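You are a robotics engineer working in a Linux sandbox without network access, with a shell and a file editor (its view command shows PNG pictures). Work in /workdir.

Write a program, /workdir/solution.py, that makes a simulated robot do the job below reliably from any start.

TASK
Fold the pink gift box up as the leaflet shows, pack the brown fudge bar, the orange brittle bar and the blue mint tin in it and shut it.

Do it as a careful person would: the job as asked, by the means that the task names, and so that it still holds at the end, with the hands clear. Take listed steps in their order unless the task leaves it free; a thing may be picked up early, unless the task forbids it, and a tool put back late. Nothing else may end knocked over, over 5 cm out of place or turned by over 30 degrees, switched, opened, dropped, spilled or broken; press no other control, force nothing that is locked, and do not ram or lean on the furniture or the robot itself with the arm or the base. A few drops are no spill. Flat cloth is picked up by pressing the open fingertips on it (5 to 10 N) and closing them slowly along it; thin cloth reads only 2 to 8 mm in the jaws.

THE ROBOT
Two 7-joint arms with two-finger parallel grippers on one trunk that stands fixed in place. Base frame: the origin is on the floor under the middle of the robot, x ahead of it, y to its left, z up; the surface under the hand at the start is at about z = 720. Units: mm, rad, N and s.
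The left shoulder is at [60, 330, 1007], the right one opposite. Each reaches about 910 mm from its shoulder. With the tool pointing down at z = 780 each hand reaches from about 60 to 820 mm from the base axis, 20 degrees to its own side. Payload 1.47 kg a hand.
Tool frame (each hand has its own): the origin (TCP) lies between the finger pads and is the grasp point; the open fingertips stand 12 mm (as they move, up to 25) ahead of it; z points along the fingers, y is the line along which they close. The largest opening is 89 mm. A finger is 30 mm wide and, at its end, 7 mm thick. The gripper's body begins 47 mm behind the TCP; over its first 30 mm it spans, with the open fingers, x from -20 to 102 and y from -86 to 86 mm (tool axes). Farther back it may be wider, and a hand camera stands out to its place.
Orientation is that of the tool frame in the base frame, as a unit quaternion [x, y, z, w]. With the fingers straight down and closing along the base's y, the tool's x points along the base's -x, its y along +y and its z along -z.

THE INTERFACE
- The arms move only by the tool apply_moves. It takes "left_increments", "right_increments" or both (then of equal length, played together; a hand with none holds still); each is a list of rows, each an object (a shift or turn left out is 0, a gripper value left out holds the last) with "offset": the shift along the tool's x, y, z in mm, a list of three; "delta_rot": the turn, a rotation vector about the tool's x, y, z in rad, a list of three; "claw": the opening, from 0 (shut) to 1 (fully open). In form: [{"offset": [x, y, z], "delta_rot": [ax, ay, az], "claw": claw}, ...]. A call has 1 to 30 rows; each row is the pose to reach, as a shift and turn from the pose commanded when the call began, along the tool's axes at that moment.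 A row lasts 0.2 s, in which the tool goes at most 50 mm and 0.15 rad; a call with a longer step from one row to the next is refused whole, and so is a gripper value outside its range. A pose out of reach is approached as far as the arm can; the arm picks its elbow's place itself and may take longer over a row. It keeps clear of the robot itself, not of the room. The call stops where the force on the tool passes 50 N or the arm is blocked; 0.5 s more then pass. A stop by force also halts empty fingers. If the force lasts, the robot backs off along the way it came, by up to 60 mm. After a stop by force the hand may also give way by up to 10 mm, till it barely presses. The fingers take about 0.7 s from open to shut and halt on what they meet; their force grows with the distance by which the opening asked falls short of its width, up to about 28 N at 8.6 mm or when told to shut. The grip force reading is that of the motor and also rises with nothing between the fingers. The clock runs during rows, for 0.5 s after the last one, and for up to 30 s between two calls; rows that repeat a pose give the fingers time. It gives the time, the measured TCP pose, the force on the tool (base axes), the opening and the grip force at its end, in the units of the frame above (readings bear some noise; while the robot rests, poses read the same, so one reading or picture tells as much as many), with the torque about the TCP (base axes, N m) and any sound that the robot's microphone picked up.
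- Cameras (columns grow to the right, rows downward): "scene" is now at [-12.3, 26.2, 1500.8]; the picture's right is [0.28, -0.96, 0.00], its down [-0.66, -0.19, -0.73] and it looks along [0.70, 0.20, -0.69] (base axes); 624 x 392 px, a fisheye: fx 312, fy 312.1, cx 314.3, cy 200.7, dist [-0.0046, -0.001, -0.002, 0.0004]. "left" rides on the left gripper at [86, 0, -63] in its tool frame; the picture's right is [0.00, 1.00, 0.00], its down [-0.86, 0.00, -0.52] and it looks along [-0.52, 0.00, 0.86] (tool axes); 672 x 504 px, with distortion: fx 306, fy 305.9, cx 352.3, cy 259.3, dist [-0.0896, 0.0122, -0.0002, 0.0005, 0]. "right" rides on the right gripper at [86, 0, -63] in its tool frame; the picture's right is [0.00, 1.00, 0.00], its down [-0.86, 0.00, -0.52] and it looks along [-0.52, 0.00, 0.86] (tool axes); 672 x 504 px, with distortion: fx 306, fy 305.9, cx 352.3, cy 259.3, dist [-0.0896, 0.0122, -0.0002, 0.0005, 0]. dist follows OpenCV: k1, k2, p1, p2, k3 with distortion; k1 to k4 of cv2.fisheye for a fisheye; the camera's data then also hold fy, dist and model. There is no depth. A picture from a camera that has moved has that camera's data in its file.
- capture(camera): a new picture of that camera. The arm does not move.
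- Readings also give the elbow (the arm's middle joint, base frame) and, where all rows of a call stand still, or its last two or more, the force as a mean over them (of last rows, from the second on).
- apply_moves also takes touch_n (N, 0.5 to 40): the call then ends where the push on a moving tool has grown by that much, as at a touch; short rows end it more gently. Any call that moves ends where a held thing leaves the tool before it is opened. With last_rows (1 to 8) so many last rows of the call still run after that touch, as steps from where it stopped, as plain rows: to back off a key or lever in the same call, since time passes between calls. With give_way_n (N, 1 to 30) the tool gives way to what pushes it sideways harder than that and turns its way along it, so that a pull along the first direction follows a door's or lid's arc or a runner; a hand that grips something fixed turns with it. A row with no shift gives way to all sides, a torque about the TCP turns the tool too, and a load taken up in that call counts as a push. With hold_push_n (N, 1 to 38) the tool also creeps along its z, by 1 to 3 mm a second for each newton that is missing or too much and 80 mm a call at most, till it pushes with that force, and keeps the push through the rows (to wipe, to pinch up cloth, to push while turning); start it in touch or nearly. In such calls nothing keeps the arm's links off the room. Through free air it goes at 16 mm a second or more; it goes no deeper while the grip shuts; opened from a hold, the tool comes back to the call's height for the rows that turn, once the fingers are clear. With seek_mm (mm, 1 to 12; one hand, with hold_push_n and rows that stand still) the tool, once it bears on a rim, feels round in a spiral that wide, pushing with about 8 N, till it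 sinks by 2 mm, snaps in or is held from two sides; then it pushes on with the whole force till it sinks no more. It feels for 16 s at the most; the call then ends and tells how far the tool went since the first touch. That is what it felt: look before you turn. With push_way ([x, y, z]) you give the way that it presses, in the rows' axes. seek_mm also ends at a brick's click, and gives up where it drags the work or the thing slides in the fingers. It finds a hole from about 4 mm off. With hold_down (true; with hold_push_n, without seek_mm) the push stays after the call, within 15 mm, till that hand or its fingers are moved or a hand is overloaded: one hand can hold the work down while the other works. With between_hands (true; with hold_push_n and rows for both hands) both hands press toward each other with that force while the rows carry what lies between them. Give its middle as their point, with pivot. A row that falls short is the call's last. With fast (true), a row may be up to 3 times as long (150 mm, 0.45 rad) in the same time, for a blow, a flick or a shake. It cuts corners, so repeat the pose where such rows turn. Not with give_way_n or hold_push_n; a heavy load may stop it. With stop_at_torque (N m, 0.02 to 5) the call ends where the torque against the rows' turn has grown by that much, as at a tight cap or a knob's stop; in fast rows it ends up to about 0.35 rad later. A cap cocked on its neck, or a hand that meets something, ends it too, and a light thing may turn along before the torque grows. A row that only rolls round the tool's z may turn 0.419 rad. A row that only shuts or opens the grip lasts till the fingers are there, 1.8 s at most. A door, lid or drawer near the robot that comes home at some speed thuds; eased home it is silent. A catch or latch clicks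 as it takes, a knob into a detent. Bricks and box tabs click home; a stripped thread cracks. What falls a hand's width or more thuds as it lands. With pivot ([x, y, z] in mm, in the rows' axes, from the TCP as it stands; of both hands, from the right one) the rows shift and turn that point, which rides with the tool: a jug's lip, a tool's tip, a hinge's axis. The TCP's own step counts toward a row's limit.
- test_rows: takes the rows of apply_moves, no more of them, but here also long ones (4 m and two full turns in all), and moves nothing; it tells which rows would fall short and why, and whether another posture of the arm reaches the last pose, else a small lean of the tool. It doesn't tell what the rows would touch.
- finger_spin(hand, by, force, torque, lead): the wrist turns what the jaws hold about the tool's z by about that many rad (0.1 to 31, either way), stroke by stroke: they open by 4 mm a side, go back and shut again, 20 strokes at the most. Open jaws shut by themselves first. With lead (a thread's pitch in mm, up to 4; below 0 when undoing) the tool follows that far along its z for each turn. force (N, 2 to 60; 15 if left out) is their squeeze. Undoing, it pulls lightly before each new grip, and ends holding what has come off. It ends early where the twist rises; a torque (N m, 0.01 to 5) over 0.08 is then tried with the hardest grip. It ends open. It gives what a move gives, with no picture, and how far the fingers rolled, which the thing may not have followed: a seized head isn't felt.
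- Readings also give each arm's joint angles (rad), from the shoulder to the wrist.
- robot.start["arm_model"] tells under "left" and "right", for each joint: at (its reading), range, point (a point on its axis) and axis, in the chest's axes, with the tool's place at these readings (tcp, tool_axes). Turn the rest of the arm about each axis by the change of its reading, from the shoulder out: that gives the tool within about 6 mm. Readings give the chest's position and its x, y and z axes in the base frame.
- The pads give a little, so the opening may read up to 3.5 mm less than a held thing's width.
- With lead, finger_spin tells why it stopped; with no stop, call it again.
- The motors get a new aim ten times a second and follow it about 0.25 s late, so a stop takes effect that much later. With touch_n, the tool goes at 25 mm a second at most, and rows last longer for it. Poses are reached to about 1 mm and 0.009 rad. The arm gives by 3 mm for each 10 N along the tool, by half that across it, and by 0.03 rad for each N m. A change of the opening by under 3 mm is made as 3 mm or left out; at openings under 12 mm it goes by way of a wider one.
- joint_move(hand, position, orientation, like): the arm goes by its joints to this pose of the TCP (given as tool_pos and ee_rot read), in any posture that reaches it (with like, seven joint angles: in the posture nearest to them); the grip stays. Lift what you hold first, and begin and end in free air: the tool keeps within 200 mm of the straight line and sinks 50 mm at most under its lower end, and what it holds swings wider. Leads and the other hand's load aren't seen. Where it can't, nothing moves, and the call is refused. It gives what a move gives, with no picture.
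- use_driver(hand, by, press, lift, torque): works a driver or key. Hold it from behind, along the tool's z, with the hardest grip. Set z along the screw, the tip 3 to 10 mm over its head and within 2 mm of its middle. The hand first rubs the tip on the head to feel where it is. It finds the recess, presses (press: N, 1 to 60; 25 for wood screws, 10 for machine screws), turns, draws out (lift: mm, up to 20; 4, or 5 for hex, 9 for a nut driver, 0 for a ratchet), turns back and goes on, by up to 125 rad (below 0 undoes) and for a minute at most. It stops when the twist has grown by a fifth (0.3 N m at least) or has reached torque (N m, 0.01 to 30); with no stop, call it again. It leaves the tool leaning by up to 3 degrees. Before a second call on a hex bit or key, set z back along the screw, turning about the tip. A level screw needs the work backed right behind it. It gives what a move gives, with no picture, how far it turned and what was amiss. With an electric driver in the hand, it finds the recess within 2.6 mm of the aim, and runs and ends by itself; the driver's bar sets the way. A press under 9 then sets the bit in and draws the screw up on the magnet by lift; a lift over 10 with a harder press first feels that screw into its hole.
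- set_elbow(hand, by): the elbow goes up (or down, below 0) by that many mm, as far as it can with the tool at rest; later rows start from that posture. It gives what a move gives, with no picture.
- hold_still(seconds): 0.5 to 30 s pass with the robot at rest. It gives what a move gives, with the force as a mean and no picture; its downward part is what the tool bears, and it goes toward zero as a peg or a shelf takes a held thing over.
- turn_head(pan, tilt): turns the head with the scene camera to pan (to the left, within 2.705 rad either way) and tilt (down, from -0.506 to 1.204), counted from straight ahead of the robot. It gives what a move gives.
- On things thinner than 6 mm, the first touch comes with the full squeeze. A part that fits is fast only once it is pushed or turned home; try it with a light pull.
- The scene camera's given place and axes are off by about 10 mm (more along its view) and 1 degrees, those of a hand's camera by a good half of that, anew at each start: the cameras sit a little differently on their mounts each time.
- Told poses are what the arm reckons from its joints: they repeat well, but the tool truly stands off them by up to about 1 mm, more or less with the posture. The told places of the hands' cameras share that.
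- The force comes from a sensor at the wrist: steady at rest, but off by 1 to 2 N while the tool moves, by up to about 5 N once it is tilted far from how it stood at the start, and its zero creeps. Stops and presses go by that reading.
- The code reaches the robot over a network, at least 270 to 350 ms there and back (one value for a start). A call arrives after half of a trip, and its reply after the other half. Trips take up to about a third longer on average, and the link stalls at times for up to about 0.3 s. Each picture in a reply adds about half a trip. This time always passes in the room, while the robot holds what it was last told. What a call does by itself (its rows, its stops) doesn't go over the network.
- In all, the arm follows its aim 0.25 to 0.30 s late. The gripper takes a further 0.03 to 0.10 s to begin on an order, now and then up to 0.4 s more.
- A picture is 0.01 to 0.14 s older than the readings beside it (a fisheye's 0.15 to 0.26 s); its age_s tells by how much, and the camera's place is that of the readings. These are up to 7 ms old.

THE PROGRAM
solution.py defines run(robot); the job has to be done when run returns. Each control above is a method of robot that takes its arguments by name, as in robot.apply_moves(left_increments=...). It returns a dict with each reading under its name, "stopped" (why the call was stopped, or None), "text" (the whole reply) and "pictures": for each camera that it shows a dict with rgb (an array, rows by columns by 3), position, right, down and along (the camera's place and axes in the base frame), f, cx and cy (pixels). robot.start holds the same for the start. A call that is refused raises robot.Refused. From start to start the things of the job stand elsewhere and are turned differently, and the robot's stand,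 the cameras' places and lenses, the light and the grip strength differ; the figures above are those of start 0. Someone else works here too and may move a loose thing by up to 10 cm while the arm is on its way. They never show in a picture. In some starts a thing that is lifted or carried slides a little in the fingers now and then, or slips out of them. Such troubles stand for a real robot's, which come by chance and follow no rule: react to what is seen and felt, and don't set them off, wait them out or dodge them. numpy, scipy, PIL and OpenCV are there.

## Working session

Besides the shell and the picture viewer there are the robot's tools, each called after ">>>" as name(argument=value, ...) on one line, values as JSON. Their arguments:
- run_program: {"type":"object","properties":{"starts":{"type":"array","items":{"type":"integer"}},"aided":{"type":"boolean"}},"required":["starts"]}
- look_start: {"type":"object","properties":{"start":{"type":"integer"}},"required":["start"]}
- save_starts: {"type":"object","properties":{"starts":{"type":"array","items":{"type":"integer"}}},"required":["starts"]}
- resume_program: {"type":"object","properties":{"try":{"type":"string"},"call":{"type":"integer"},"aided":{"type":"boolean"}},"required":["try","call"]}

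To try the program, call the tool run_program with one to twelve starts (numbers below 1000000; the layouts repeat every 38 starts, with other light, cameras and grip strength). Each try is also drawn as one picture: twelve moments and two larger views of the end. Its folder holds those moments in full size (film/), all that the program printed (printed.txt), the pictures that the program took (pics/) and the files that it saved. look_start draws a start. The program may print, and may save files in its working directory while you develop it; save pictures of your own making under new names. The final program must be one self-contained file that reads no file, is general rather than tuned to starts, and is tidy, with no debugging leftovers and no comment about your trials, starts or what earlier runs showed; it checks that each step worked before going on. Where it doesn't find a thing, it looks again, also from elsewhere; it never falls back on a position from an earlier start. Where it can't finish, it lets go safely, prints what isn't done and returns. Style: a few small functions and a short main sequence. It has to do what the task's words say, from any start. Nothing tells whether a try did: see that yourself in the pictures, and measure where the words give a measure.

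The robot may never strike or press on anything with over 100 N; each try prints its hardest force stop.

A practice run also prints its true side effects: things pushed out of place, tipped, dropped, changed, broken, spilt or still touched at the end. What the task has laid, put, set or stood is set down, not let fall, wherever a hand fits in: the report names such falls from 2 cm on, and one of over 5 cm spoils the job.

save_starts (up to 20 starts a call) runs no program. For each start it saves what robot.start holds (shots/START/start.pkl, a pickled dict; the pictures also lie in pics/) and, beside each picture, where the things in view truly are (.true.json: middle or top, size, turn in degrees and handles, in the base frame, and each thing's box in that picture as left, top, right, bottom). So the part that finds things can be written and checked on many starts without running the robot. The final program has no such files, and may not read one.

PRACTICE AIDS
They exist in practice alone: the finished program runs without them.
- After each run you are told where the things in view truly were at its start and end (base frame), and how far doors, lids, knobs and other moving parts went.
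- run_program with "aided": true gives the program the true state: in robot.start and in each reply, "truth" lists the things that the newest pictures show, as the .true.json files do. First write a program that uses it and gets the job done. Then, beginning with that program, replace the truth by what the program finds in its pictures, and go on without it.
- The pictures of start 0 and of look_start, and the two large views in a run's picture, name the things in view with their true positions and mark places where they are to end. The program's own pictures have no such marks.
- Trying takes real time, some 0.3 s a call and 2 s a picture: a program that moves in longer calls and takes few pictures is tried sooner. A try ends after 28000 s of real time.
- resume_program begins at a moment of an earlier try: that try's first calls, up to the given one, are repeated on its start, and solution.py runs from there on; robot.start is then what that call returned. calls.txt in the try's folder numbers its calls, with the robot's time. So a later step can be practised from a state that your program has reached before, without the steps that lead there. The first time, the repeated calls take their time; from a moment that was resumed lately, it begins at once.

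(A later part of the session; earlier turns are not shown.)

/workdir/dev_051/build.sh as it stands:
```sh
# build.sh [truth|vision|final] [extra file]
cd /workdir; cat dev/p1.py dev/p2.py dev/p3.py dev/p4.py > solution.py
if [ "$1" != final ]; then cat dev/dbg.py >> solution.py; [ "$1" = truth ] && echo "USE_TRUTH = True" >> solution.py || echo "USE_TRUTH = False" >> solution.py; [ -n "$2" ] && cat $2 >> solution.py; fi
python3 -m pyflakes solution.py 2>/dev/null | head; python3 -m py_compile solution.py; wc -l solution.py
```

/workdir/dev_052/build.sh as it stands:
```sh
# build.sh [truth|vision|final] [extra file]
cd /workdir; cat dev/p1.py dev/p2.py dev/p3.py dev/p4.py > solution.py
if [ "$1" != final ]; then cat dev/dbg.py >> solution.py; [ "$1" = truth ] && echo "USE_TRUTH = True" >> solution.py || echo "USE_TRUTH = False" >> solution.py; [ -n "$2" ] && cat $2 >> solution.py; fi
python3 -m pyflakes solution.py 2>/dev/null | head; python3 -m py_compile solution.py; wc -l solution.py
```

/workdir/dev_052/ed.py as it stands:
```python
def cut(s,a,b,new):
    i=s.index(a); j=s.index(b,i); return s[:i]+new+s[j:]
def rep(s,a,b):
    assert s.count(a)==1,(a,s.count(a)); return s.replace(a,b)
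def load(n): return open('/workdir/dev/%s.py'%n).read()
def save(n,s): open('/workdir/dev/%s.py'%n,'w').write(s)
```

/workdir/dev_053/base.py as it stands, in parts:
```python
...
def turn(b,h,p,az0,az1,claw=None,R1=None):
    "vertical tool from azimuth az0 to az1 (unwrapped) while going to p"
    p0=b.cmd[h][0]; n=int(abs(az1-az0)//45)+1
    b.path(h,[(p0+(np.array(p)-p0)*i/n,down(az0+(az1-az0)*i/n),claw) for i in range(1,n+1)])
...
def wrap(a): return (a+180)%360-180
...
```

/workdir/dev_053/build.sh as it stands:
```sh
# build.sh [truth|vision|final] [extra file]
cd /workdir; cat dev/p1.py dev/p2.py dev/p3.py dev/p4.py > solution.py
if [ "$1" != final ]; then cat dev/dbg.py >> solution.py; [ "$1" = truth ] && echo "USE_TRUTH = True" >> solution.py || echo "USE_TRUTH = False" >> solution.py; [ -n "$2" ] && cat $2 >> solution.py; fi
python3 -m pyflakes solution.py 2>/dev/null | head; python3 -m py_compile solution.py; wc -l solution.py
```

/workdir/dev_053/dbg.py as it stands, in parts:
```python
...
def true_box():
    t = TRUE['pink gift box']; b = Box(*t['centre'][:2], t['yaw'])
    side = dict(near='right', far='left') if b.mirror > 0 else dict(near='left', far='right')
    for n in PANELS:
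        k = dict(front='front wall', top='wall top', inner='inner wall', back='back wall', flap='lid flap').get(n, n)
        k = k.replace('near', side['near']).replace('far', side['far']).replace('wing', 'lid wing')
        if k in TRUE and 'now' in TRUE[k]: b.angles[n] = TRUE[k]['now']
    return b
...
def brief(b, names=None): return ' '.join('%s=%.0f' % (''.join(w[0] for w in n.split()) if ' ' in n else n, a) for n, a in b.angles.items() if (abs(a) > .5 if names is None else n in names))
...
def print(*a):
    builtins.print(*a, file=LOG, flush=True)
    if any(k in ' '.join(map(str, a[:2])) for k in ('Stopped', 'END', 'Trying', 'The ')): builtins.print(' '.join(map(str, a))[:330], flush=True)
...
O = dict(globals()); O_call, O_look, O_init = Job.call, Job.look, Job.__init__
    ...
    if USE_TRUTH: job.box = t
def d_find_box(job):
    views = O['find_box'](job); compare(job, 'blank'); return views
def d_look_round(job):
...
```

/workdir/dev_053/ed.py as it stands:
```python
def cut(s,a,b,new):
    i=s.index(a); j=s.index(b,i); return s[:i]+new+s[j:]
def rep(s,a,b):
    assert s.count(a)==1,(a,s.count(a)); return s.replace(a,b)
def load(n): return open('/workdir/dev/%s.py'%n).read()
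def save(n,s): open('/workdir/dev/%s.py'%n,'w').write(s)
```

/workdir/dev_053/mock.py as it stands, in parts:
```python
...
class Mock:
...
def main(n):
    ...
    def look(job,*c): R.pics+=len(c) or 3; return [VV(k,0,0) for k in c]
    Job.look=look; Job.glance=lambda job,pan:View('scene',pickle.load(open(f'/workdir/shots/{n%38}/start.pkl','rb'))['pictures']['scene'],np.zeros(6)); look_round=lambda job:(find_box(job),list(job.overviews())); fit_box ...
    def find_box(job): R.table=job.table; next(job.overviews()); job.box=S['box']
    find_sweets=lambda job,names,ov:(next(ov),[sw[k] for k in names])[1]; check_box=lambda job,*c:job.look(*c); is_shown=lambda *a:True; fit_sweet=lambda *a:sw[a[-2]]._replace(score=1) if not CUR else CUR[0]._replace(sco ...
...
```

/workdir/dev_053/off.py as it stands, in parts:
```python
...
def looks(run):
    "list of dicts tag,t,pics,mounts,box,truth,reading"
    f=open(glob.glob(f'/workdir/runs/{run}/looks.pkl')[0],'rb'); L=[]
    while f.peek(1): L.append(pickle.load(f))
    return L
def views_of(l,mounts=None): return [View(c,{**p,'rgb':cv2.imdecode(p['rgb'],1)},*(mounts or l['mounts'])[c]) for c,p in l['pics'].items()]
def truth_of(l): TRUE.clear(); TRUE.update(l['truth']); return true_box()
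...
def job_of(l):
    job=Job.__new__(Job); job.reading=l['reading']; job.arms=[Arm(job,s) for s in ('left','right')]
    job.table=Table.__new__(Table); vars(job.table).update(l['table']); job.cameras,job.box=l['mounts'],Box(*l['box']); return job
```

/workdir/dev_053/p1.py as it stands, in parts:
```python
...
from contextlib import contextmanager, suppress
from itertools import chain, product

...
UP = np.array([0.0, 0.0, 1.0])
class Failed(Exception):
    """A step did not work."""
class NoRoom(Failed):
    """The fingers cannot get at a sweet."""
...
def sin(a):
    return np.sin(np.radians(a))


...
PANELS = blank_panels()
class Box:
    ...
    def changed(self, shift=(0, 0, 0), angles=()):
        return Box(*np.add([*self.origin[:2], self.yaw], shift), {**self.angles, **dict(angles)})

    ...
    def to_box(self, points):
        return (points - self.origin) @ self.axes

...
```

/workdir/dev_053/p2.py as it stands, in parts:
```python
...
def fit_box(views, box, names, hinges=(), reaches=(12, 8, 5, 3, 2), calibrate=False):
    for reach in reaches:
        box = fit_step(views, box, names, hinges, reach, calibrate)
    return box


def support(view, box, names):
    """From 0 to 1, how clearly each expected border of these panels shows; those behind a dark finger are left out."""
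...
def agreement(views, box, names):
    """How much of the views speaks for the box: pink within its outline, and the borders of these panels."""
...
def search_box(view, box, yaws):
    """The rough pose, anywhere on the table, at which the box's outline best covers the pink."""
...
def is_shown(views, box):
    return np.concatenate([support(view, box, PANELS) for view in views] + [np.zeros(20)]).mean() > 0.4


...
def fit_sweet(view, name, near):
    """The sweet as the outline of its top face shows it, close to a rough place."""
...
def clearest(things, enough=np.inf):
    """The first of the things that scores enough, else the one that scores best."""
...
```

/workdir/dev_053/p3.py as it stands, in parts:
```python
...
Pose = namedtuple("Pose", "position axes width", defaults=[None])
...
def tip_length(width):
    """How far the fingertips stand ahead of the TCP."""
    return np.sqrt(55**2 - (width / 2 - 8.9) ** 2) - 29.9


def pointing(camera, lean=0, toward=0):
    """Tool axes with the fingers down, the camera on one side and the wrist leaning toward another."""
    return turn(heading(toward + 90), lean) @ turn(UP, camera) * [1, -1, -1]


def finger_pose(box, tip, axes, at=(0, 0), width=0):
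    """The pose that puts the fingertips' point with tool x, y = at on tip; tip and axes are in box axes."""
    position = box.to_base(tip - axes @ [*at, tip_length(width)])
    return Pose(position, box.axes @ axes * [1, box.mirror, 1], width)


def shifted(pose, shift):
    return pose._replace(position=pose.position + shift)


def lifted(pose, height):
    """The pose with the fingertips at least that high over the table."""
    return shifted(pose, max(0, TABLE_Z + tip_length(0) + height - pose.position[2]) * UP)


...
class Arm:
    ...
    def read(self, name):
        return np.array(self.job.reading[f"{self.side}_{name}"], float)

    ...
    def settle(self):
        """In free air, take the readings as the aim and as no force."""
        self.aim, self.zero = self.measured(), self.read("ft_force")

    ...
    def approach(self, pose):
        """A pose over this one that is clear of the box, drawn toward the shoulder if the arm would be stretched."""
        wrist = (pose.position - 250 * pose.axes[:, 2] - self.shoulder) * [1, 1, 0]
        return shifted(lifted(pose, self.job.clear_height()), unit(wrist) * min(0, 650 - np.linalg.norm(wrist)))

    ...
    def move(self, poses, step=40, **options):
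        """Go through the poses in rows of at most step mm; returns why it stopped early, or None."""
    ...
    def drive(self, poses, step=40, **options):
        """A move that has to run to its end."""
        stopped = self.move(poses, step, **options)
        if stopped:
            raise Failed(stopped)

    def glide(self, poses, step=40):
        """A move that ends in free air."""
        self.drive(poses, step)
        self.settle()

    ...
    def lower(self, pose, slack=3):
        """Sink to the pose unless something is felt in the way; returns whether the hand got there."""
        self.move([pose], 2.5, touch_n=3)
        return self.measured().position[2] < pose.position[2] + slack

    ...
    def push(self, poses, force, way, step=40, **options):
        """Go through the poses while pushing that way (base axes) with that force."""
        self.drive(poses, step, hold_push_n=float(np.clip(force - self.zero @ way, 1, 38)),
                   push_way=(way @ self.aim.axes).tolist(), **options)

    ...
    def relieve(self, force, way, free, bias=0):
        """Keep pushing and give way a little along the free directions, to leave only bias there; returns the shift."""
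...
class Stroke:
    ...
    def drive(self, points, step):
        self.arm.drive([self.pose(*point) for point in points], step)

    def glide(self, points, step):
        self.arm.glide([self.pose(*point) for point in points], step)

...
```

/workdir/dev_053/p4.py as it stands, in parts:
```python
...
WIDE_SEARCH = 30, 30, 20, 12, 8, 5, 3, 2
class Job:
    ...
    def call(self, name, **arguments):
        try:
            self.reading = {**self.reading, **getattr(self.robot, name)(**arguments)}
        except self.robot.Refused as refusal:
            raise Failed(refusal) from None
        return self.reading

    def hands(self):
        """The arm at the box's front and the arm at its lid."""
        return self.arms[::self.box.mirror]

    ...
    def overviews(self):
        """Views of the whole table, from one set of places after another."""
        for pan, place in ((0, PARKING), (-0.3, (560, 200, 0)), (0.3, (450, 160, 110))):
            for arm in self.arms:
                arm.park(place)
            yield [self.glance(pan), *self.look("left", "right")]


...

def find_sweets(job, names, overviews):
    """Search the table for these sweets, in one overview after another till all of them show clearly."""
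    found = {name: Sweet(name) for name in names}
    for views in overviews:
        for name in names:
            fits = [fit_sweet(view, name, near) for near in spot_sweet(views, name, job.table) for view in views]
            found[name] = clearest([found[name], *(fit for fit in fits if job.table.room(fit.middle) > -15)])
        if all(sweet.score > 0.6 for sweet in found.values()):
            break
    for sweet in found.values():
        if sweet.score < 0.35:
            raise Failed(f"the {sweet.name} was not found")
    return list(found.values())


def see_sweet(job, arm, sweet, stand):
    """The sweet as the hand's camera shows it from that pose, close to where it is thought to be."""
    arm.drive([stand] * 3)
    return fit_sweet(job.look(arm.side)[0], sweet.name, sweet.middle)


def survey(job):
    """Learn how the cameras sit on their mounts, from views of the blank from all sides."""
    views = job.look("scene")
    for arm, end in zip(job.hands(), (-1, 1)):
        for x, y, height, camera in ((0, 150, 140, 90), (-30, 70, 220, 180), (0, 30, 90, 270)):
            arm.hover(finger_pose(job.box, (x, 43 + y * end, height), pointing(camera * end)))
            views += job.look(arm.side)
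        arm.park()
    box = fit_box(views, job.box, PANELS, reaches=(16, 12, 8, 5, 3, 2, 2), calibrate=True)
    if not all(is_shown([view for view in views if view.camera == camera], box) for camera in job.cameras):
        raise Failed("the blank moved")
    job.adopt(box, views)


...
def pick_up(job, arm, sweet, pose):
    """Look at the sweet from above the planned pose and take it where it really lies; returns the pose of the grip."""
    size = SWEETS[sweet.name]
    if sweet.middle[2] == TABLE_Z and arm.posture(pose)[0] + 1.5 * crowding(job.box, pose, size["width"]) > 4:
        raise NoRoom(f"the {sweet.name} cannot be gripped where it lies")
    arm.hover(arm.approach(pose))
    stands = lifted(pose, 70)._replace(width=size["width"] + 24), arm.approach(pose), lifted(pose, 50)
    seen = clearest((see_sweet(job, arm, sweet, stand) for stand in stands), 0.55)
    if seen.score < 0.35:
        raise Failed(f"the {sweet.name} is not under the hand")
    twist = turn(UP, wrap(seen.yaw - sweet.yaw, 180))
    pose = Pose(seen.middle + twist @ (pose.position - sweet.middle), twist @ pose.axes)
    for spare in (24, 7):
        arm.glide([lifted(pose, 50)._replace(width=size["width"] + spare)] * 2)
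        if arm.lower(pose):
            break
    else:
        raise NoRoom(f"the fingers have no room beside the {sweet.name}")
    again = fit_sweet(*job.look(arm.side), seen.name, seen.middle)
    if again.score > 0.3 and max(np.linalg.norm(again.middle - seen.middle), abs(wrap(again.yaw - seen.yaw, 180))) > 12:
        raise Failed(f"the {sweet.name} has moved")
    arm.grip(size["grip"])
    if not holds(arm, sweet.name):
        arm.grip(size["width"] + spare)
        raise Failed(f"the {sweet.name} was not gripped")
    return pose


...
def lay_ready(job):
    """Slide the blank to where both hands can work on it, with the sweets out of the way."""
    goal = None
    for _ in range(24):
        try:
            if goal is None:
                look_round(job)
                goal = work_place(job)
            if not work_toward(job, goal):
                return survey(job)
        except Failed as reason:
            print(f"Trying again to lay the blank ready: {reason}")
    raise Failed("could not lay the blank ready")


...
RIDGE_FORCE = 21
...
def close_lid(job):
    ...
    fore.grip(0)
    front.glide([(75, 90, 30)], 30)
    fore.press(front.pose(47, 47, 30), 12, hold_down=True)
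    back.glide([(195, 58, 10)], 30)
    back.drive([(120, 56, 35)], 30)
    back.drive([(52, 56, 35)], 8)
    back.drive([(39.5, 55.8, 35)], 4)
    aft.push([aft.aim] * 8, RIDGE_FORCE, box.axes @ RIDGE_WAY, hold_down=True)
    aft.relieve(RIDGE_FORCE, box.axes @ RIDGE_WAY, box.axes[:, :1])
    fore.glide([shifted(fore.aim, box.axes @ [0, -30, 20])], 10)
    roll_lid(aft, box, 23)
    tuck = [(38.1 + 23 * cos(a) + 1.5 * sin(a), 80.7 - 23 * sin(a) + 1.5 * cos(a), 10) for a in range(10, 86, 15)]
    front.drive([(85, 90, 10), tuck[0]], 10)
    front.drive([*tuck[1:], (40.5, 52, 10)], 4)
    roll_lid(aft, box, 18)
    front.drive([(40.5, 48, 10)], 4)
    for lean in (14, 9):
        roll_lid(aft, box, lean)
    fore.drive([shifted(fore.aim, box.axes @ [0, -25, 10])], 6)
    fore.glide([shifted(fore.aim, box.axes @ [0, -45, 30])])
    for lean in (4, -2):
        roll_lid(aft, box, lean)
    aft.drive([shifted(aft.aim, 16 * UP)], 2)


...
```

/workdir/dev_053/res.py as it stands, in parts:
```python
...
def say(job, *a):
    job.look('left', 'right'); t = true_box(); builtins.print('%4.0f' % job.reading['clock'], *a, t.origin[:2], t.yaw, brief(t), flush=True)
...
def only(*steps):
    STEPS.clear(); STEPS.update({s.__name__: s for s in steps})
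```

>>> resume_program(try="053_start59", call=468, aided=true)

```text
start 59: the program ran to its end; ended at 1065 s after 32 calls; force stops 0; side effects: gift box lid is still touched; picture: runs/055_start59/film.png
truly, at the start (base frame, mm): pink gift box middle [594.0, -158.0, 722.0], turned -115.0 degrees; brown fudge bar middle [262.0, 70.0, 728.0], turned 83.0 degrees; pink gift box inside top [596.0, -159.0, 724.0], turned -115.0 degrees; orange brittle bar middle [290.0, -163.0, 728.0], turned 80.0 degrees; blue mint tin middle [630.0, -381.0, 728.0], turned 168.0 degrees; pink gift box right front ear middle [481.0, -217.0, 722.0], turned to 0.1 degrees (shut 90.0, open 0.0); pink gift box left front ear middle [567.0, -34.0, 722.0], turned to -0.0 degrees (shut 90.0, open 0.0); pink gift box right side middle [551.0, -250.0, 722.0], turned to 0.0 degrees (shut 90.0, open 0.0); pink gift box left side middle [637.0, -67.0, 723.0], turned to -0.0 degrees (shut 90.0, open 0.0); pink gift box inner wall middle [484.0, -106.0, 722.0], turned to 0.0 degrees (shut 90.0, open 0.0); pink gift box right back ear middle [619.0, -282.0, 722.0], turned to -0.0 degrees (shut 90.0, open 0.0); pink gift box wall top middle [504.0, -116.0, 722.0], turned to 0.0 degrees (shut 90.0, open 0.0); pink gift box front wall middle [525.0, -126.0, 722.0], turned to -0.0 degrees (shut 90.0, open 0.0); pink gift box left back ear middle [705.0, -100.0, 723.0], turned to -0.0 degrees (shut 90.0, open 0.0); pink gift box right lid wing middle [690.0, -305.0, 722.0], turned to -0.0 degrees (shut 90.0, open 0.0); pink gift box back wall middle [663.0, -191.0, 722.0], turned to 0.1 degrees (shut 90.0, open 0.0)
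truly, at the end (base frame, mm): pink gift box middle [533.0, -25.0, 721.0], turned -179.0 degrees; pink gift box inside top [533.0, -27.0, 723.0], turned -179.0 degrees; pink gift box back wall middle [534.0, -82.0, 741.0], turned to 89.9 degrees (shut 90.0, open 0.0); pink gift box lid middle [533.0, -30.0, 758.0], turned to 93.4 degrees (shut 90.0, open 0.0); pink gift box left lid wing middle [608.0, -28.0, 744.0], turned to 99.0 degrees (shut 90.0, open 0.0); pink gift box right lid wing middle [458.0, -30.0, 743.0], turned to 95.4 degrees (shut 90.0, open 0.0); pink gift box wall top middle [533.0, 29.0, 761.0], turned to 80.8 degrees (shut 90.0, open 0.0); pink gift box left side middle [615.0, -24.0, 741.0], turned to 90.9 degrees (shut 90.0, open 0.0); pink gift box right side middle [452.0, -26.0, 741.0], turned to 90.8 degrees (shut 90.0, open 0.0); pink gift box inner wall middle [533.0, 25.0, 742.0], turned to 98.0 degrees (shut 90.0, open 0.0); pink gift box front wall middle [533.0, 32.0, 741.0], turned to 89.3 degrees (shut 90.0, open 0.0); teal t-shirt middle [899.0, -126.0, 742.0], its own corners (two of the hem, then the upper outer ends) [[863.0, -156.0, 722.0], [902.0, -119.0, 722.0], [929.0, -187.0, 721.0], [855.0, -9.0, 721.0]], the middle of its top edge [943.0, -90.0, 722.0], 21% lying open
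truly, parts that move: pink gift box right front ear turns from 90 (shut) to 0 (open) degrees: 0.1 at the start, 0.1 to 0.1 on the way, 0.1 at the end; pink gift box left front ear turns from 90 (shut) to 0 (open) degrees: -0 at the start, -0 to -0 on the way, -0 at the end; pink gift box right side turns from 90 (shut) to 0 (open) degrees: 0 at the start, 0 to 90.8 on the way, 90.8 at the end; pink gift box left side turns from 90 (shut) to 0 (open) degrees: -0 at the start, -0 to 90.9 on the way, 90.9 at the end; pink gift box inner wall turns from 90 (shut) to 0 (open) degrees: 0 at the start, 0 to 98 on the way, 98 at the end; pink gift box right back ear turns from 90 (shut) to 0 (open) degrees: -0 at the start, -0 to -0 on the way, -0 at the end; pink gift box wall top turns from 90 (shut) to 0 (open) degrees: 0 at the start, 0 to 80.8 on the way, 80.8 at the end; pink gift box front wall turns from 90 (shut) to 0 (open) degrees: -0 at the start, -0 to 89.3 on the way, 89.3 at the end
1035.8 [-0.9 48.6 41.9] F [ 0.8  5.6 21. ] T [  99.8  -11.7 -130. ] z [0.1 2.2]
1041.3 [-0.9 47.9 41.9] F [-1.1  4.3 20.3] T [100.7  38.2 -50. ] z [0.  1.9]
1042.4 [-0.8 47.9 41.9] F [-1.2  4.1 20.3] T [110.3  18.1 -50. ] z [0.  1.9]
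       [536. -26.] -179.0 [90.7, 92.9, 87.6, 95.4, 99.0]
1044.1 [-0.7 47.8 41.9] F [-0.   4.5 19.3] T [100.5  28.3 -60. ] z [0.1 2. ]
       [536. -26.] -179.0 [90.7, 92.9, 87.6, 95.4, 99.0]
1045.8 [-0.6 47.7 42.1] F [-1.3  2.9 17.4] T [ 60.5  28.9 -80. ] z [0.1 2. ]
       [536. -26.] -179.0 [90.7, 92.9, 87.6, 95.4, 99.0]
1047.5 [-0.6 47.6 42.1] F [-1.5  2.6 17.2] T [ 81.   58.6 -80. ] z [0.1 2. ]
       [536. -26.] -179.0 [90.7, 92.9, 87.6, 95.4, 99.0]
1049.2 [-0.5 47.5 42.2] F [-2.4  2.3 15.2] T [ 41.   59.3 -80. ] z [0.1 2. ]
       [536. -26.] -179.0 [90.7, 92.9, 87.6, 95.4, 99.0]
1050.9 [-0.3 47.4 42.2] F [-3.3  1.7 13.3] T [ 51.4  79.1 -70. ] z [0.1 1.9]
       [536. -26.] -179.0 [90.7, 92.9, 87.6, 95.4, 99.0]
1052.5 [-0.2 47.4 42.2] F [-3.   1.8 13.4] T [ 41.4  79.3 -70. ] z [0.1 1.9]
       [536. -26.] -179.0 [90.6, 92.9, 87.6, 95.4, 99.0]
1054.2 [-0.  47.4 42.2] F [-4.4  1.4 11.5] T [ 11.4  79.8 -60. ] z [0.1 1.9]
       [536. -26.] -179.0 [90.6, 92.9, 87.6, 95.4, 99.0]
1055.9 [ 0.2 47.3 42.3] F [-3.2  1.3 10.3] T [ -8.3 100.2 -60. ] z [0.2 1.9]
       [536. -26.] -179.0 [90.6, 92.9, 87.6, 95.4, 99.0]
1057.6 [ 0.3 47.3 42.3] F [-2.9  1.3 10.5] T [  1.4  80.  -60. ] z [0.2 1.9]
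       [536. -26.] -179.0 [90.6, 92.9, 87.6, 95.4, 99.0]
1059.3 [ 0.4 47.4 42.3] F [-4.   0.9  8.5] T [  1.9 110.  -50. ] z [0.2 1.9]
       [536. -26.] -179.0 [90.5, 93.0, 87.6, 95.4, 99.0]
1060.9 [ 1.1 47.6 42.2] F [-3.8  1.   7.4] T [-18.6  80.3 -40. ] z [0.3 2. ]
       [536. -26.] -179.0 [90.0, 93.4, 87.6, 95.4, 99.0]
1062.5 [ 1.3 47.5 42.2] F [-3.3  1.1  7.4] T [-28.4  90.5 -50. ] z [0.3 2. ]
       [536. -26.] -179.0 [89.9, 93.4, 87.6, 95.4, 99.0]
1064.2 [ 1.9 47.4 42.2] F [-2.9  1.7  6.4] T [  1.4  80.  -50. ] z [0.4 2. ]
       [533. -25.] -179.0 [89.9, 93.4, 87.6, 95.4, 99.0]
```

```bash
cd /workdir && grep -H "passed its limit" runs/*/log.txt runs/*/printed.txt 2>/dev/null | sed 's/stopped in row//; s/: the force on the tool passed its limit//; s/(the readings.*//; s/runs.//' | cut -c1-170 | sort -u | tail -40; ls runs | wc -l; grep -l "END" runs/*/log.txt | wc -l
```

```text
029_start1/printed.txt:hold l [ 27.7 135.9   2.5] F [11.4 -9.7 34. ]   !  10 (right hand) at 53 N 
030_start1/printed.txt:hold l [-16.9 136.4   8. ] F [0.  0.1 0.3]   !  20 (right hand) at 61 N 
031_start1/printed.txt:   !  18 (left hand) at 67 N 
034_start1/printed.txt:   !  1 (right hand) at 53 N 
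034_start1/printed.txt:   !  5 (right hand) at 56 N 
034_start1/printed.txt:   !  5 (right hand) at 62 N 
042_start2/log.txt: 225   lay_ready/shove_blank/push r [-19.1  78.2   1.3] F[0.8 0.3 1.2] w0.0/17  6 (right hand) at 50 N 
042_start2/log.txt:Trying again to lay the blank ready:  6 (right hand) at 50 N 
042_start2/printed.txt:Trying again to lay the blank ready:  6 (right hand) at 50 N 
053_start59/log.txt:1037   run/shut_box/close_lid r [-0.3 32.  40.4] F[-0.  -0.2  0.3] w0.0/21  2 (right hand) at 136 N 
054_start59/log.txt:1040   run/run/step r [-1.  35.3 40.6] F[  0.7  -4.6 -17.6] w0.0/22  3 (right hand) at 152 N 
054_start59/printed.txt: 3 (right hand) at 152 N 
101
56
Run 039: SHUT WORKS (dev/t1.py ridge/roll/tuck) with flap rest <=62 (82 fails). End state 87/94/85. Creases have +-10deg friction band. backup's last points hit flap with hand (keep lower).
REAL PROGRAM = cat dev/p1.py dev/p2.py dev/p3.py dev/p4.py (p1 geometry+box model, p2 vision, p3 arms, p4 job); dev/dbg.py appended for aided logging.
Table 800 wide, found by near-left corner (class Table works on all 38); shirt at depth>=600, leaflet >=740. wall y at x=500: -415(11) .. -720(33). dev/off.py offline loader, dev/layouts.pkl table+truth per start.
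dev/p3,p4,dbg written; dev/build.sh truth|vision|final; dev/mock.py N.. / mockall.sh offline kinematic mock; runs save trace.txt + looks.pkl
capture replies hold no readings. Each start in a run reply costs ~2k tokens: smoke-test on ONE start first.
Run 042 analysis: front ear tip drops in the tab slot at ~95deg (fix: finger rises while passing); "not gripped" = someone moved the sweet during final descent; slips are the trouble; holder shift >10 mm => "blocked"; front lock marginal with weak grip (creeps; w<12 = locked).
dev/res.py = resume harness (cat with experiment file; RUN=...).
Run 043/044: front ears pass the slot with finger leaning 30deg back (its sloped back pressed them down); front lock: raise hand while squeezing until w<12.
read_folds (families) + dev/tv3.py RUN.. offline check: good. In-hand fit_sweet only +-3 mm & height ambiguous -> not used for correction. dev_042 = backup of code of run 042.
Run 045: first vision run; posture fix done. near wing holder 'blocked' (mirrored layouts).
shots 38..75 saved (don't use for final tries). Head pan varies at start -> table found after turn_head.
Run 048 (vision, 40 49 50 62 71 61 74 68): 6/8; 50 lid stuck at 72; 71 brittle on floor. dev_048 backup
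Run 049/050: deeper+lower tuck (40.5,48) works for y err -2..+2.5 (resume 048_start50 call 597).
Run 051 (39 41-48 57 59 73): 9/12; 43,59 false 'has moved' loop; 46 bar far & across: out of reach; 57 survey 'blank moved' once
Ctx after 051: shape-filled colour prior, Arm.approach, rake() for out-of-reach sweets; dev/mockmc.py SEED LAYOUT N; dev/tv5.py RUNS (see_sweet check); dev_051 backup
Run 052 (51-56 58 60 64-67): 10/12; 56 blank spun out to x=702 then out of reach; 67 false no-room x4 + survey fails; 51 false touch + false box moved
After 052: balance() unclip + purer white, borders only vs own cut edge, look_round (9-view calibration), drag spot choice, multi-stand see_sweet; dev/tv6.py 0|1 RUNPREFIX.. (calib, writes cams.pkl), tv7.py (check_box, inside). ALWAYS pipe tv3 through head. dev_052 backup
```

```bash
cd /workdir && cat > dev/x.py <<'E'
RUN='053_start59'; exec(open('/workdir/dev/res.py').read())
def step(job):
    fore, aft = job.hands(); rng = np.random.default_rng(0)
    job.call('hold_still', seconds=3)
    st = aft.move([shifted(aft.aim, 22 * UP)], 2); builtins.print('first', st and st[:90])
    aft.move([shifted(aft.aim, 10 * UP)]); aft.settle()
    for i in range(36):
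        job.look('left'); box = job.box = true_box()
        def at(lean, yaw=0, roll=0, p=None): return finger_pose(box, p if p is not None else (0, 55.5, 42), turn(UP, yaw) @ turn([0, 1, 0], roll) @ pointing(90, lean, 90), (7, 0))
        phase = 'down'
        try:
            aft.glide([shifted(at(-2), 4 * UP)], 10)
            aft.push([aft.aim] * 5, 15, -UP, hold_down=True)
            p = box.to_box(aft.aim.position + aft.aim.axes @ [7, 0, tip_length(0)])
            phase = 'wobble'
            aft.push([at(-2 + 2.5 * np.sin(k * .5 + i), 1.2 * np.sin(k * .37 + 2 * i), 0.8 * np.sin(k * .8 + 3 * i), p) for k in range(24)], 15, -UP, hold_down=True)
            phase = 'up'
            aft.drive([shifted(aft.aim, 18 * UP)], 2)
        except Failed as e:
            builtins.print(i, phase, str(e)[:90], box.origin[:2], box.yaw)
            aft.move([shifted(aft.aim, 15 * UP)]); aft.settle()
    say(job, 'end')
    raise SystemExit
only(step)
_run = run
def run(robot):
    try: _run(robot)
    except SystemExit: pass
E
bash dev/build.sh vision dev/x.py
```

```text
1724 solution.py
```

>>> resume_program(try="053_start59", call=468, aided=true)

```text
start 59: the program ran to its end; ended at 1486 s after 188 calls; force stops 0; side effects: gift box lid is still touched; picture: runs/056_start59/film.png
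truly, at the start (base frame, mm): pink gift box middle [594.0, -158.0, 722.0], turned -115.0 degrees; brown fudge bar middle [262.0, 70.0, 728.0], turned 83.0 degrees; pink gift box inside top [596.0, -159.0, 724.0], turned -115.0 degrees; orange brittle bar middle [290.0, -163.0, 728.0], turned 80.0 degrees; blue mint tin middle [630.0, -381.0, 728.0], turned 168.0 degrees; pink gift box right front ear middle [481.0, -217.0, 722.0], turned to 0.1 degrees (shut 90.0, open 0.0); pink gift box left front ear middle [567.0, -34.0, 722.0], turned to -0.0 degrees (shut 90.0, open 0.0); pink gift box right side middle [551.0, -250.0, 722.0], turned to 0.0 degrees (shut 90.0, open 0.0); pink gift box left side middle [637.0, -67.0, 723.0], turned to -0.0 degrees (shut 90.0, open 0.0); pink gift box inner wall middle [484.0, -106.0, 722.0], turned to 0.0 degrees (shut 90.0, open 0.0); pink gift box right back ear middle [619.0, -282.0, 722.0], turned to -0.0 degrees (shut 90.0, open 0.0); pink gift box wall top middle [504.0, -116.0, 722.0], turned to 0.0 degrees (shut 90.0, open 0.0); pink gift box front wall middle [525.0, -126.0, 722.0], turned to -0.0 degrees (shut 90.0, open 0.0); pink gift box left back ear middle [705.0, -100.0, 723.0], turned to -0.0 degrees (shut 90.0, open 0.0); pink gift box right lid wing middle [690.0, -305.0, 722.0], turned to -0.0 degrees (shut 90.0, open 0.0); pink gift box back wall middle [663.0, -191.0, 722.0], turned to 0.1 degrees (shut 90.0, open 0.0)
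truly, at the end (base frame, mm): pink gift box middle [397.0, -90.0, 721.0], turned 179.0 degrees; pink gift box inside top [397.0, -92.0, 723.0], turned 179.0 degrees; pink gift box back wall middle [396.0, -148.0, 741.0], turned to 87.0 degrees (shut 90.0, open 0.0); pink gift box lid middle [396.0, -97.0, 757.0], turned to 96.6 degrees (shut 90.0, open 0.0); pink gift box right lid wing middle [321.0, -95.0, 743.0], turned to 94.7 degrees (shut 90.0, open 0.0); pink gift box left lid wing middle [471.0, -96.0, 743.0], turned to 98.2 degrees (shut 90.0, open 0.0); pink gift box right side middle [315.0, -89.0, 741.0], turned to 90.8 degrees (shut 90.0, open 0.0); pink gift box lid flap middle [397.0, -45.0, 739.0], turned to 82.7 degrees (shut 90.0, open 0.0); pink gift box wall top middle [397.0, -36.0, 761.0], turned to 80.9 degrees (shut 90.0, open 0.0); pink gift box left side middle [478.0, -91.0, 741.0], turned to 90.8 degrees (shut 90.0, open 0.0); pink gift box inner wall middle [397.0, -40.0, 742.0], turned to 97.9 degrees (shut 90.0, open 0.0); pink gift box front wall middle [397.0, -33.0, 741.0], turned to 89.3 degrees (shut 90.0, open 0.0); teal t-shirt middle [899.0, -126.0, 742.0], its own corners (two of the hem, then the upper outer ends) [[863.0, -156.0, 722.0], [902.0, -119.0, 722.0], [929.0, -187.0, 721.0], [855.0, -9.0, 721.0]], the middle of its top edge [943.0, -90.0, 722.0], 21% lying open
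truly, parts that move: pink gift box right front ear turns from 90 (shut) to 0 (open) degrees: 0.1 at the start, 0.1 to 0.1 on the way, 0.1 at the end; pink gift box left front ear turns from 90 (shut) to 0 (open) degrees: -0 at the start, -0 to -0 on the way, -0 at the end; pink gift box right side turns from 90 (shut) to 0 (open) degrees: 0 at the start, 0 to 90.8 on the way, 90.8 at the end; pink gift box left side turns from 90 (shut) to 0 (open) degrees: -0 at the start, -0 to 90.9 on the way, 90.8 at the end; pink gift box inner wall turns from 90 (shut) to 0 (open) degrees: 0 at the start, 0 to 98 on the way, 97.9 at the end; pink gift box right back ear turns from 90 (shut) to 0 (open) degrees: -0 at the start, -0 to -0 on the way, -0 at the end; pink gift box wall top turns from 90 (shut) to 0 (open) degrees: 0 at the start, 0 to 80.9 on the way, 80.9 at the end; pink gift box front wall turns from 90 (shut) to 0 (open) degrees: -0 at the start, -0 to 89.3 on the way, 89.3 at the end
first None
1485 end [397. -90.] 179.0 front=89 top=81 inner=98 back=87 lid=97 flap=88 ns=91 nw=95 nfe=90 nbe=89 fs=91 fw=98 ffe=90 fbe=89
```

```bash
cd /workdir && cat dev/off.py && python3 - <<'E'
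exec(open('/workdir/dev/ed.py').read())
s=load('p4')
s=cut(s,'def find_box(job):','def find_sweets','''def find_box(job, folds=()):
    """Search the table for the box, as last seen or with these folds made; returns the views that show it."""
    shapes = accumulate(folds, lambda box, fold: box.changed(angles=fold), initial=job.box)
    shapes, most = list(shapes), 88 if any(job.box.angles.values()) else 180
    for views in job.overviews():
        boxes = (search_box(views[0], shape, job.box.yaw + np.arange(-most, most, 4)) for shape in shapes)
        box = max((fit_box(views, box, PANELS, reaches=WIDE_SEARCH) for box in boxes),
                  key=lambda box: agreement(views, box, PANELS))
        if is_shown(views, box):
            job.box = box
            return views
    raise Failed("the box was not found")


''')
s=rep(s,'''    shapes = accumulate(folds, lambda box, fold: box.changed(angles=fold), initial=job.box)
    shapes, most = list(shapes), 88 if any(job.box.angles.values()) else 180
''','''    shapes = list(accumulate(folds, lambda box, fold: box.changed(angles=fold), initial=job.box))
    most = 88 if any(job.box.angles.values()) else 180
''')
s=rep(s,'''        find_box(job)
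    raise Failed("the box could not be made out")''','''        find_box(job, folds)
    raise Failed("the box could not be made out")''')
s=cut(s,'def see_sweet(','def survey','''def see_sweet(job, arm, sweet, stands):
    """The sweet as the hand's camera shows it, close to where it is thought to be, from the first stand that serves."""
    def from_stand(stand):
        arm.drive([stand] * 3)
        return fit_sweet(*job.look(arm.side), sweet.name, sweet.middle)

    seen = clearest(map(from_stand, stands), 0.55)
    if seen.score < 0.35:
        raise Failed(f"the {sweet.name} is not under the hand")
    return seen


''')
s=cut(s,'''    stands = lifted(pose, 70)._replace''','''    again = fit_sweet(''','''    for spare in (24, 7):
        stands = lifted(pose, 70)._replace(width=size["width"] + 24), arm.approach(pose), lifted(pose, 50)
        seen = see_sweet(job, arm, sweet, stands)
        twist = turn(UP, wrap(seen.yaw - sweet.yaw, 180))
        sweet, pose = seen, Pose(seen.middle + twist @ (pose.position - sweet.middle), twist @ pose.axes)
        arm.glide([lifted(pose, 50)._replace(width=size["width"] + spare)] * 2)
        if arm.lower(pose):
            break
    else:
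        raise NoRoom(f"the fingers have no room beside the {sweet.name}")
''')
s=rep(s,'for _ in range(24):','for _ in range(32):')
s=rep(s,'''    aft.relieve(RIDGE_FORCE''','''    shift = aft.relieve(RIDGE_FORCE''')
s=rep(s,'''aft.drive([shifted(aft.aim, 16 * UP)], 2)''','''aft.drive([shifted(aft.aim, 16 * UP - shift)], 2)''')
save('p4',s)
s=load('p1'); s=rep(s,'import chain, product','import accumulate, chain, product'); save('p1',s)
s=load('dbg'); s=rep(s,'''def d_find_box(job):
    views = O['find_box'](job);''','''def d_find_box(job, *a):
    views = O['find_box'](job, *a);'''); save('dbg',s)
E
bash dev/build.sh final; python3 --version
```

```text
import pickle,json,time,sys,glob
exec(''.join(open('/workdir/dev/p%d.py'%i).read() for i in (1,2,3,4)))
np.set_printoptions(precision=1,suppress=True,linewidth=200)
_d=open('/workdir/dev/dbg.py').read(); TRUE={}
exec(_d[_d.index('NAMES ='):_d.index('def where')]+_d[_d.index('def true_box'):_d.index('import builtins')])
def shot(s):
    st=pickle.load(open(f'/workdir/shots/{s}/start.pkl','rb')); T={}
    for c in ('scene','left','right'):
        for t in json.load(open(f'/workdir/shots/{s}/pics/000_{c}.true.json'))['things']: T[t['name']]=t
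    return st,[View(c,st['pictures'][c],np.zeros(6)) for c in ('scene','left','right')],T
def looks(run):
    "list of dicts tag,t,pics,mounts,box,truth,reading"
    f=open(glob.glob(f'/workdir/runs/{run}/looks.pkl')[0],'rb'); L=[]
    while f.peek(1): L.append(pickle.load(f))
    return L
def views_of(l,mounts=None): return [View(c,{**p,'rgb':cv2.imdecode(p['rgb'],1)},*(mounts or l['mounts'])[c]) for c,p in l['pics'].items()]
def truth_of(l): TRUE.clear(); TRUE.update(l['truth']); return true_box()
def draw(v,box=None,pink=False,label=''):
    im=np.uint8(np.dstack([v.pink]*3)*255) if pink else v.picture['rgb'][...,::-1].copy()
    if box:
        for p in pink_borders(v,box,PANELS)[2]: cv2.circle(im,tuple(np.int32(p*8)),6,(0,255,0),-1,cv2.LINE_AA,3)
    cv2.putText(im,label,(4,16),0,0.5,(0,255,255),1); return cv2.copyMakeBorder(im,0,504-im.shape[0],0,672-im.shape[1],0)
def sheet(ims,cols=3,sc=0.66):
    ims=[cv2.resize(i,None,fx=sc,fy=sc,interpolation=cv2.INTER_AREA) for i in ims]
    while len(ims)%cols: ims.append(ims[0]*0)
    cv2.imwrite('/workdir/pics/m.png',np.vstack([np.hstack(ims[i:i+cols]) for i in range(0,len(ims),cols)]))
def job_of(l):
    job=Job.__new__(Job); job.reading=l['reading']; job.arms=[Arm(job,s) for s in ('left','right')]
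    job.table=Table.__new__(Table); vars(job.table).update(l['table']); job.cameras,job.box=l['mounts'],Box(*l['box']); return job
1602 solution.py
Python 3.13.15
```

```bash
cd /workdir && cat > dev/t8.py <<'E'
exec(open('/workdir/dev/off.py').read())
L=looks('053_start59')
print([(l['tag'],round(l['t'])) for l in L[-9:]])
job=job_of(L[-7]); t=truth_of(L[-1]); print(t.origin,t.yaw)
folds=[{"back": 87, "lid": 95, "flap": 85}]
for k in (-7,-5,-3):
    views=views_of(L[k])+views_of(L[k+1])
    job=job_of(L[-7]); job.overviews=lambda: [views]
    t0=time.time()
    try: find_box(job,folds); print(job.box.origin,job.box.yaw,brief(job.box),time.time()-t0, np.concatenate([support(v,job.box,PANELS) for v in views]).mean())
    except Failed as e: print(e)
E
python3 dev/t8.py
```

```text
[('run/shut_box/close_lid/check_box', 991), ('<module>/run/shut_box/see_box', 1044), ('see_box/find_box/overviews/glance', 1052), ('shut_box/see_box/find_box/overviews', 1052), ('see_box/find_box/overviews/glance', 1064), ('shut_box/see_box/find_box/overviews', 1064), ('see_box/find_box/overviews/glance', 1074), ('shut_box/see_box/find_box/overviews', 1074), ('_run_module_as_main/_run_code/<module>', 1080)]
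[538. -97. 720.] -140.0
[541.6 -95.6 720. ] 220.12593272342235 front=89 top=80 inner=99 back=87 lid=95 flap=85 ns=90 nw=95 nfe=90 nbe=89 fs=91 fw=99 ffe=90 fbe=88 0.8804502487182617 0.85678345
[540.7 -96.3 720. ] 219.97030891629535 front=89 top=80 inner=99 back=87 lid=95 flap=85 ns=90 nw=95 nfe=90 nbe=89 fs=91 fw=99 ffe=90 fbe=88 0.8770742416381836 0.93213934
[540.5 -95.8 720. ] 219.8801425067449 front=89 top=80 inner=99 back=87 lid=95 flap=85 ns=90 nw=95 nfe=90 nbe=89 fs=91 fw=99 ffe=90 fbe=88 0.859856367111206 0.91225094
```

```bash
cd /workdir && grep -H -i "leaves\|left the\|thud\|slipped" runs/04[58]*/log.txt runs/05[123]*/log.txt | sed 's/runs.//; s/.log.txt//' | cut -c1-230
```

```text
048_start49: 556   fold_front/fold/pinch_front r [-28.5 -44.1  17. ] F[-1.6 -0.8  0.2] w32.0/4 stopped in row 7 (right hand): the held thing left the tool; the commanded pose is now the measured one 
048_start68:1076   carry/bring/hover l [ 32.9 -69.8  75.8] F[-0.   1.1  0.9] w35.2/0 stopped (left hand): the held thing left the tool; the commanded pose is now the measured one 
048_start68:Trying again to pack the brittle bar: stopped (left hand): the held thing left the tool; the commanded pose is now the measured one
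048_start71: 618   carry/set_down/lower r [-189.8  -82.5   20.1] F[-0.6  1.1  0.7] w36.0/0 stopped in row 12 (right hand): the held thing left the tool; the commanded pose is now the measured one 
048_start71: 680   carry/pick_up/glide r [354.2 -85.6  80.4] F[-0.6 -0.1  0.5] w62.4/0  ['heard: thud']
051_start42:1179   bring/hover/rise r [-239.2   30.4   73.9] F[0.2 0.3 0.1] w49.3/0 stopped in row 2 (right hand): the held thing left the tool; the commanded pose is now the measured one 
051_start42:Trying again to pack the mint tin: the mint tin slipped out
051_start45:  40   carry/bring/hover l [115.7 342.6  76.1] F[-0.3  0.1  0.2] w35.9/0 stopped (left hand): the held thing left the tool; the commanded pose is now the measured one 
051_start45:Trying again to lay the blank ready: stopped (left hand): the held thing left the tool; the commanded pose is now the measured one
051_start57: 782   fold_front/fold/pinch_front l [-28.9 -43.9   9.6] F[-1.8 -0.2 -0.2] w31.3/4 stopped in row 8 (left hand): the held thing left the tool; the commanded pose is now the measured one 
051_start73: 730   fold_front/fold/pinch_front l [-29.6 -45.1   9.6] F[-1.3 -0.1  0. ] w29.7/3 stopped in row 8 (left hand): the held thing left the tool; the commanded pose is now the measured one 
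052_start52:1018   bring/hover/rise r [-254.3 -242.3   72.1] F[-0.2  0.4 -0.1] w48.7/0 stopped in row 2 (right hand): the held thing left the tool; the commanded pose is now the measured one 
052_start52:Trying again to pack the mint tin: the mint tin slipped out
052_start53: 878   bring/hover/rise r [-213.   314.6   77.1] F[ 0.3 -0.1 -0.1] w48.7/0 stopped in row 2 (right hand): the held thing left the tool; the commanded pose is now the measured one 
052_start53:Trying again to pack the mint tin: the mint tin slipped out
052_start60:  88   carry/bring/hover r [218.3 -69.4  76.2] F[-0.4 -0.5  0.1] w36.4/0 stopped (right hand): the held thing left the tool; the commanded pose is now the measured one 
052_start60:Trying again to lay the blank ready: stopped (right hand): the held thing left the tool; the commanded pose is now the measured one
052_start60:1042   carry/bring/hover l [-25.1   1.3  74.2] F[ 3.4  1.  -0.1] w48.8/0 stopped (left hand): the held thing left the tool; the commanded pose is now the measured one 
052_start60:Trying again to pack the mint tin: stopped (left hand): the held thing left the tool; the commanded pose is now the measured one
053_start69: 623   fold_front/fold/pinch_front r [-29.5 -44.6   7.9] F[-2.2 -0.2 -1.2] w30.1/3 stopped in row 8 (right hand): the held thing left the tool; the commanded pose is now the measured one 
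053_start71:1288   fold_front/fold/pinch_front l [-28.  -43.8  11. ] F[-2.1  0.   0.1] w30.0/3 stopped in row 8 (left hand): the held thing left the tool; the commanded pose is now the measured one 
053_start75: 634   fold_front/fold/pinch_front l [-29.  -43.6  10.1] F[-0.8 -2.   0.8] w31.4/1 stopped in row 8 (left hand): the held thing left the tool; the commanded pose is now the measured one 
```

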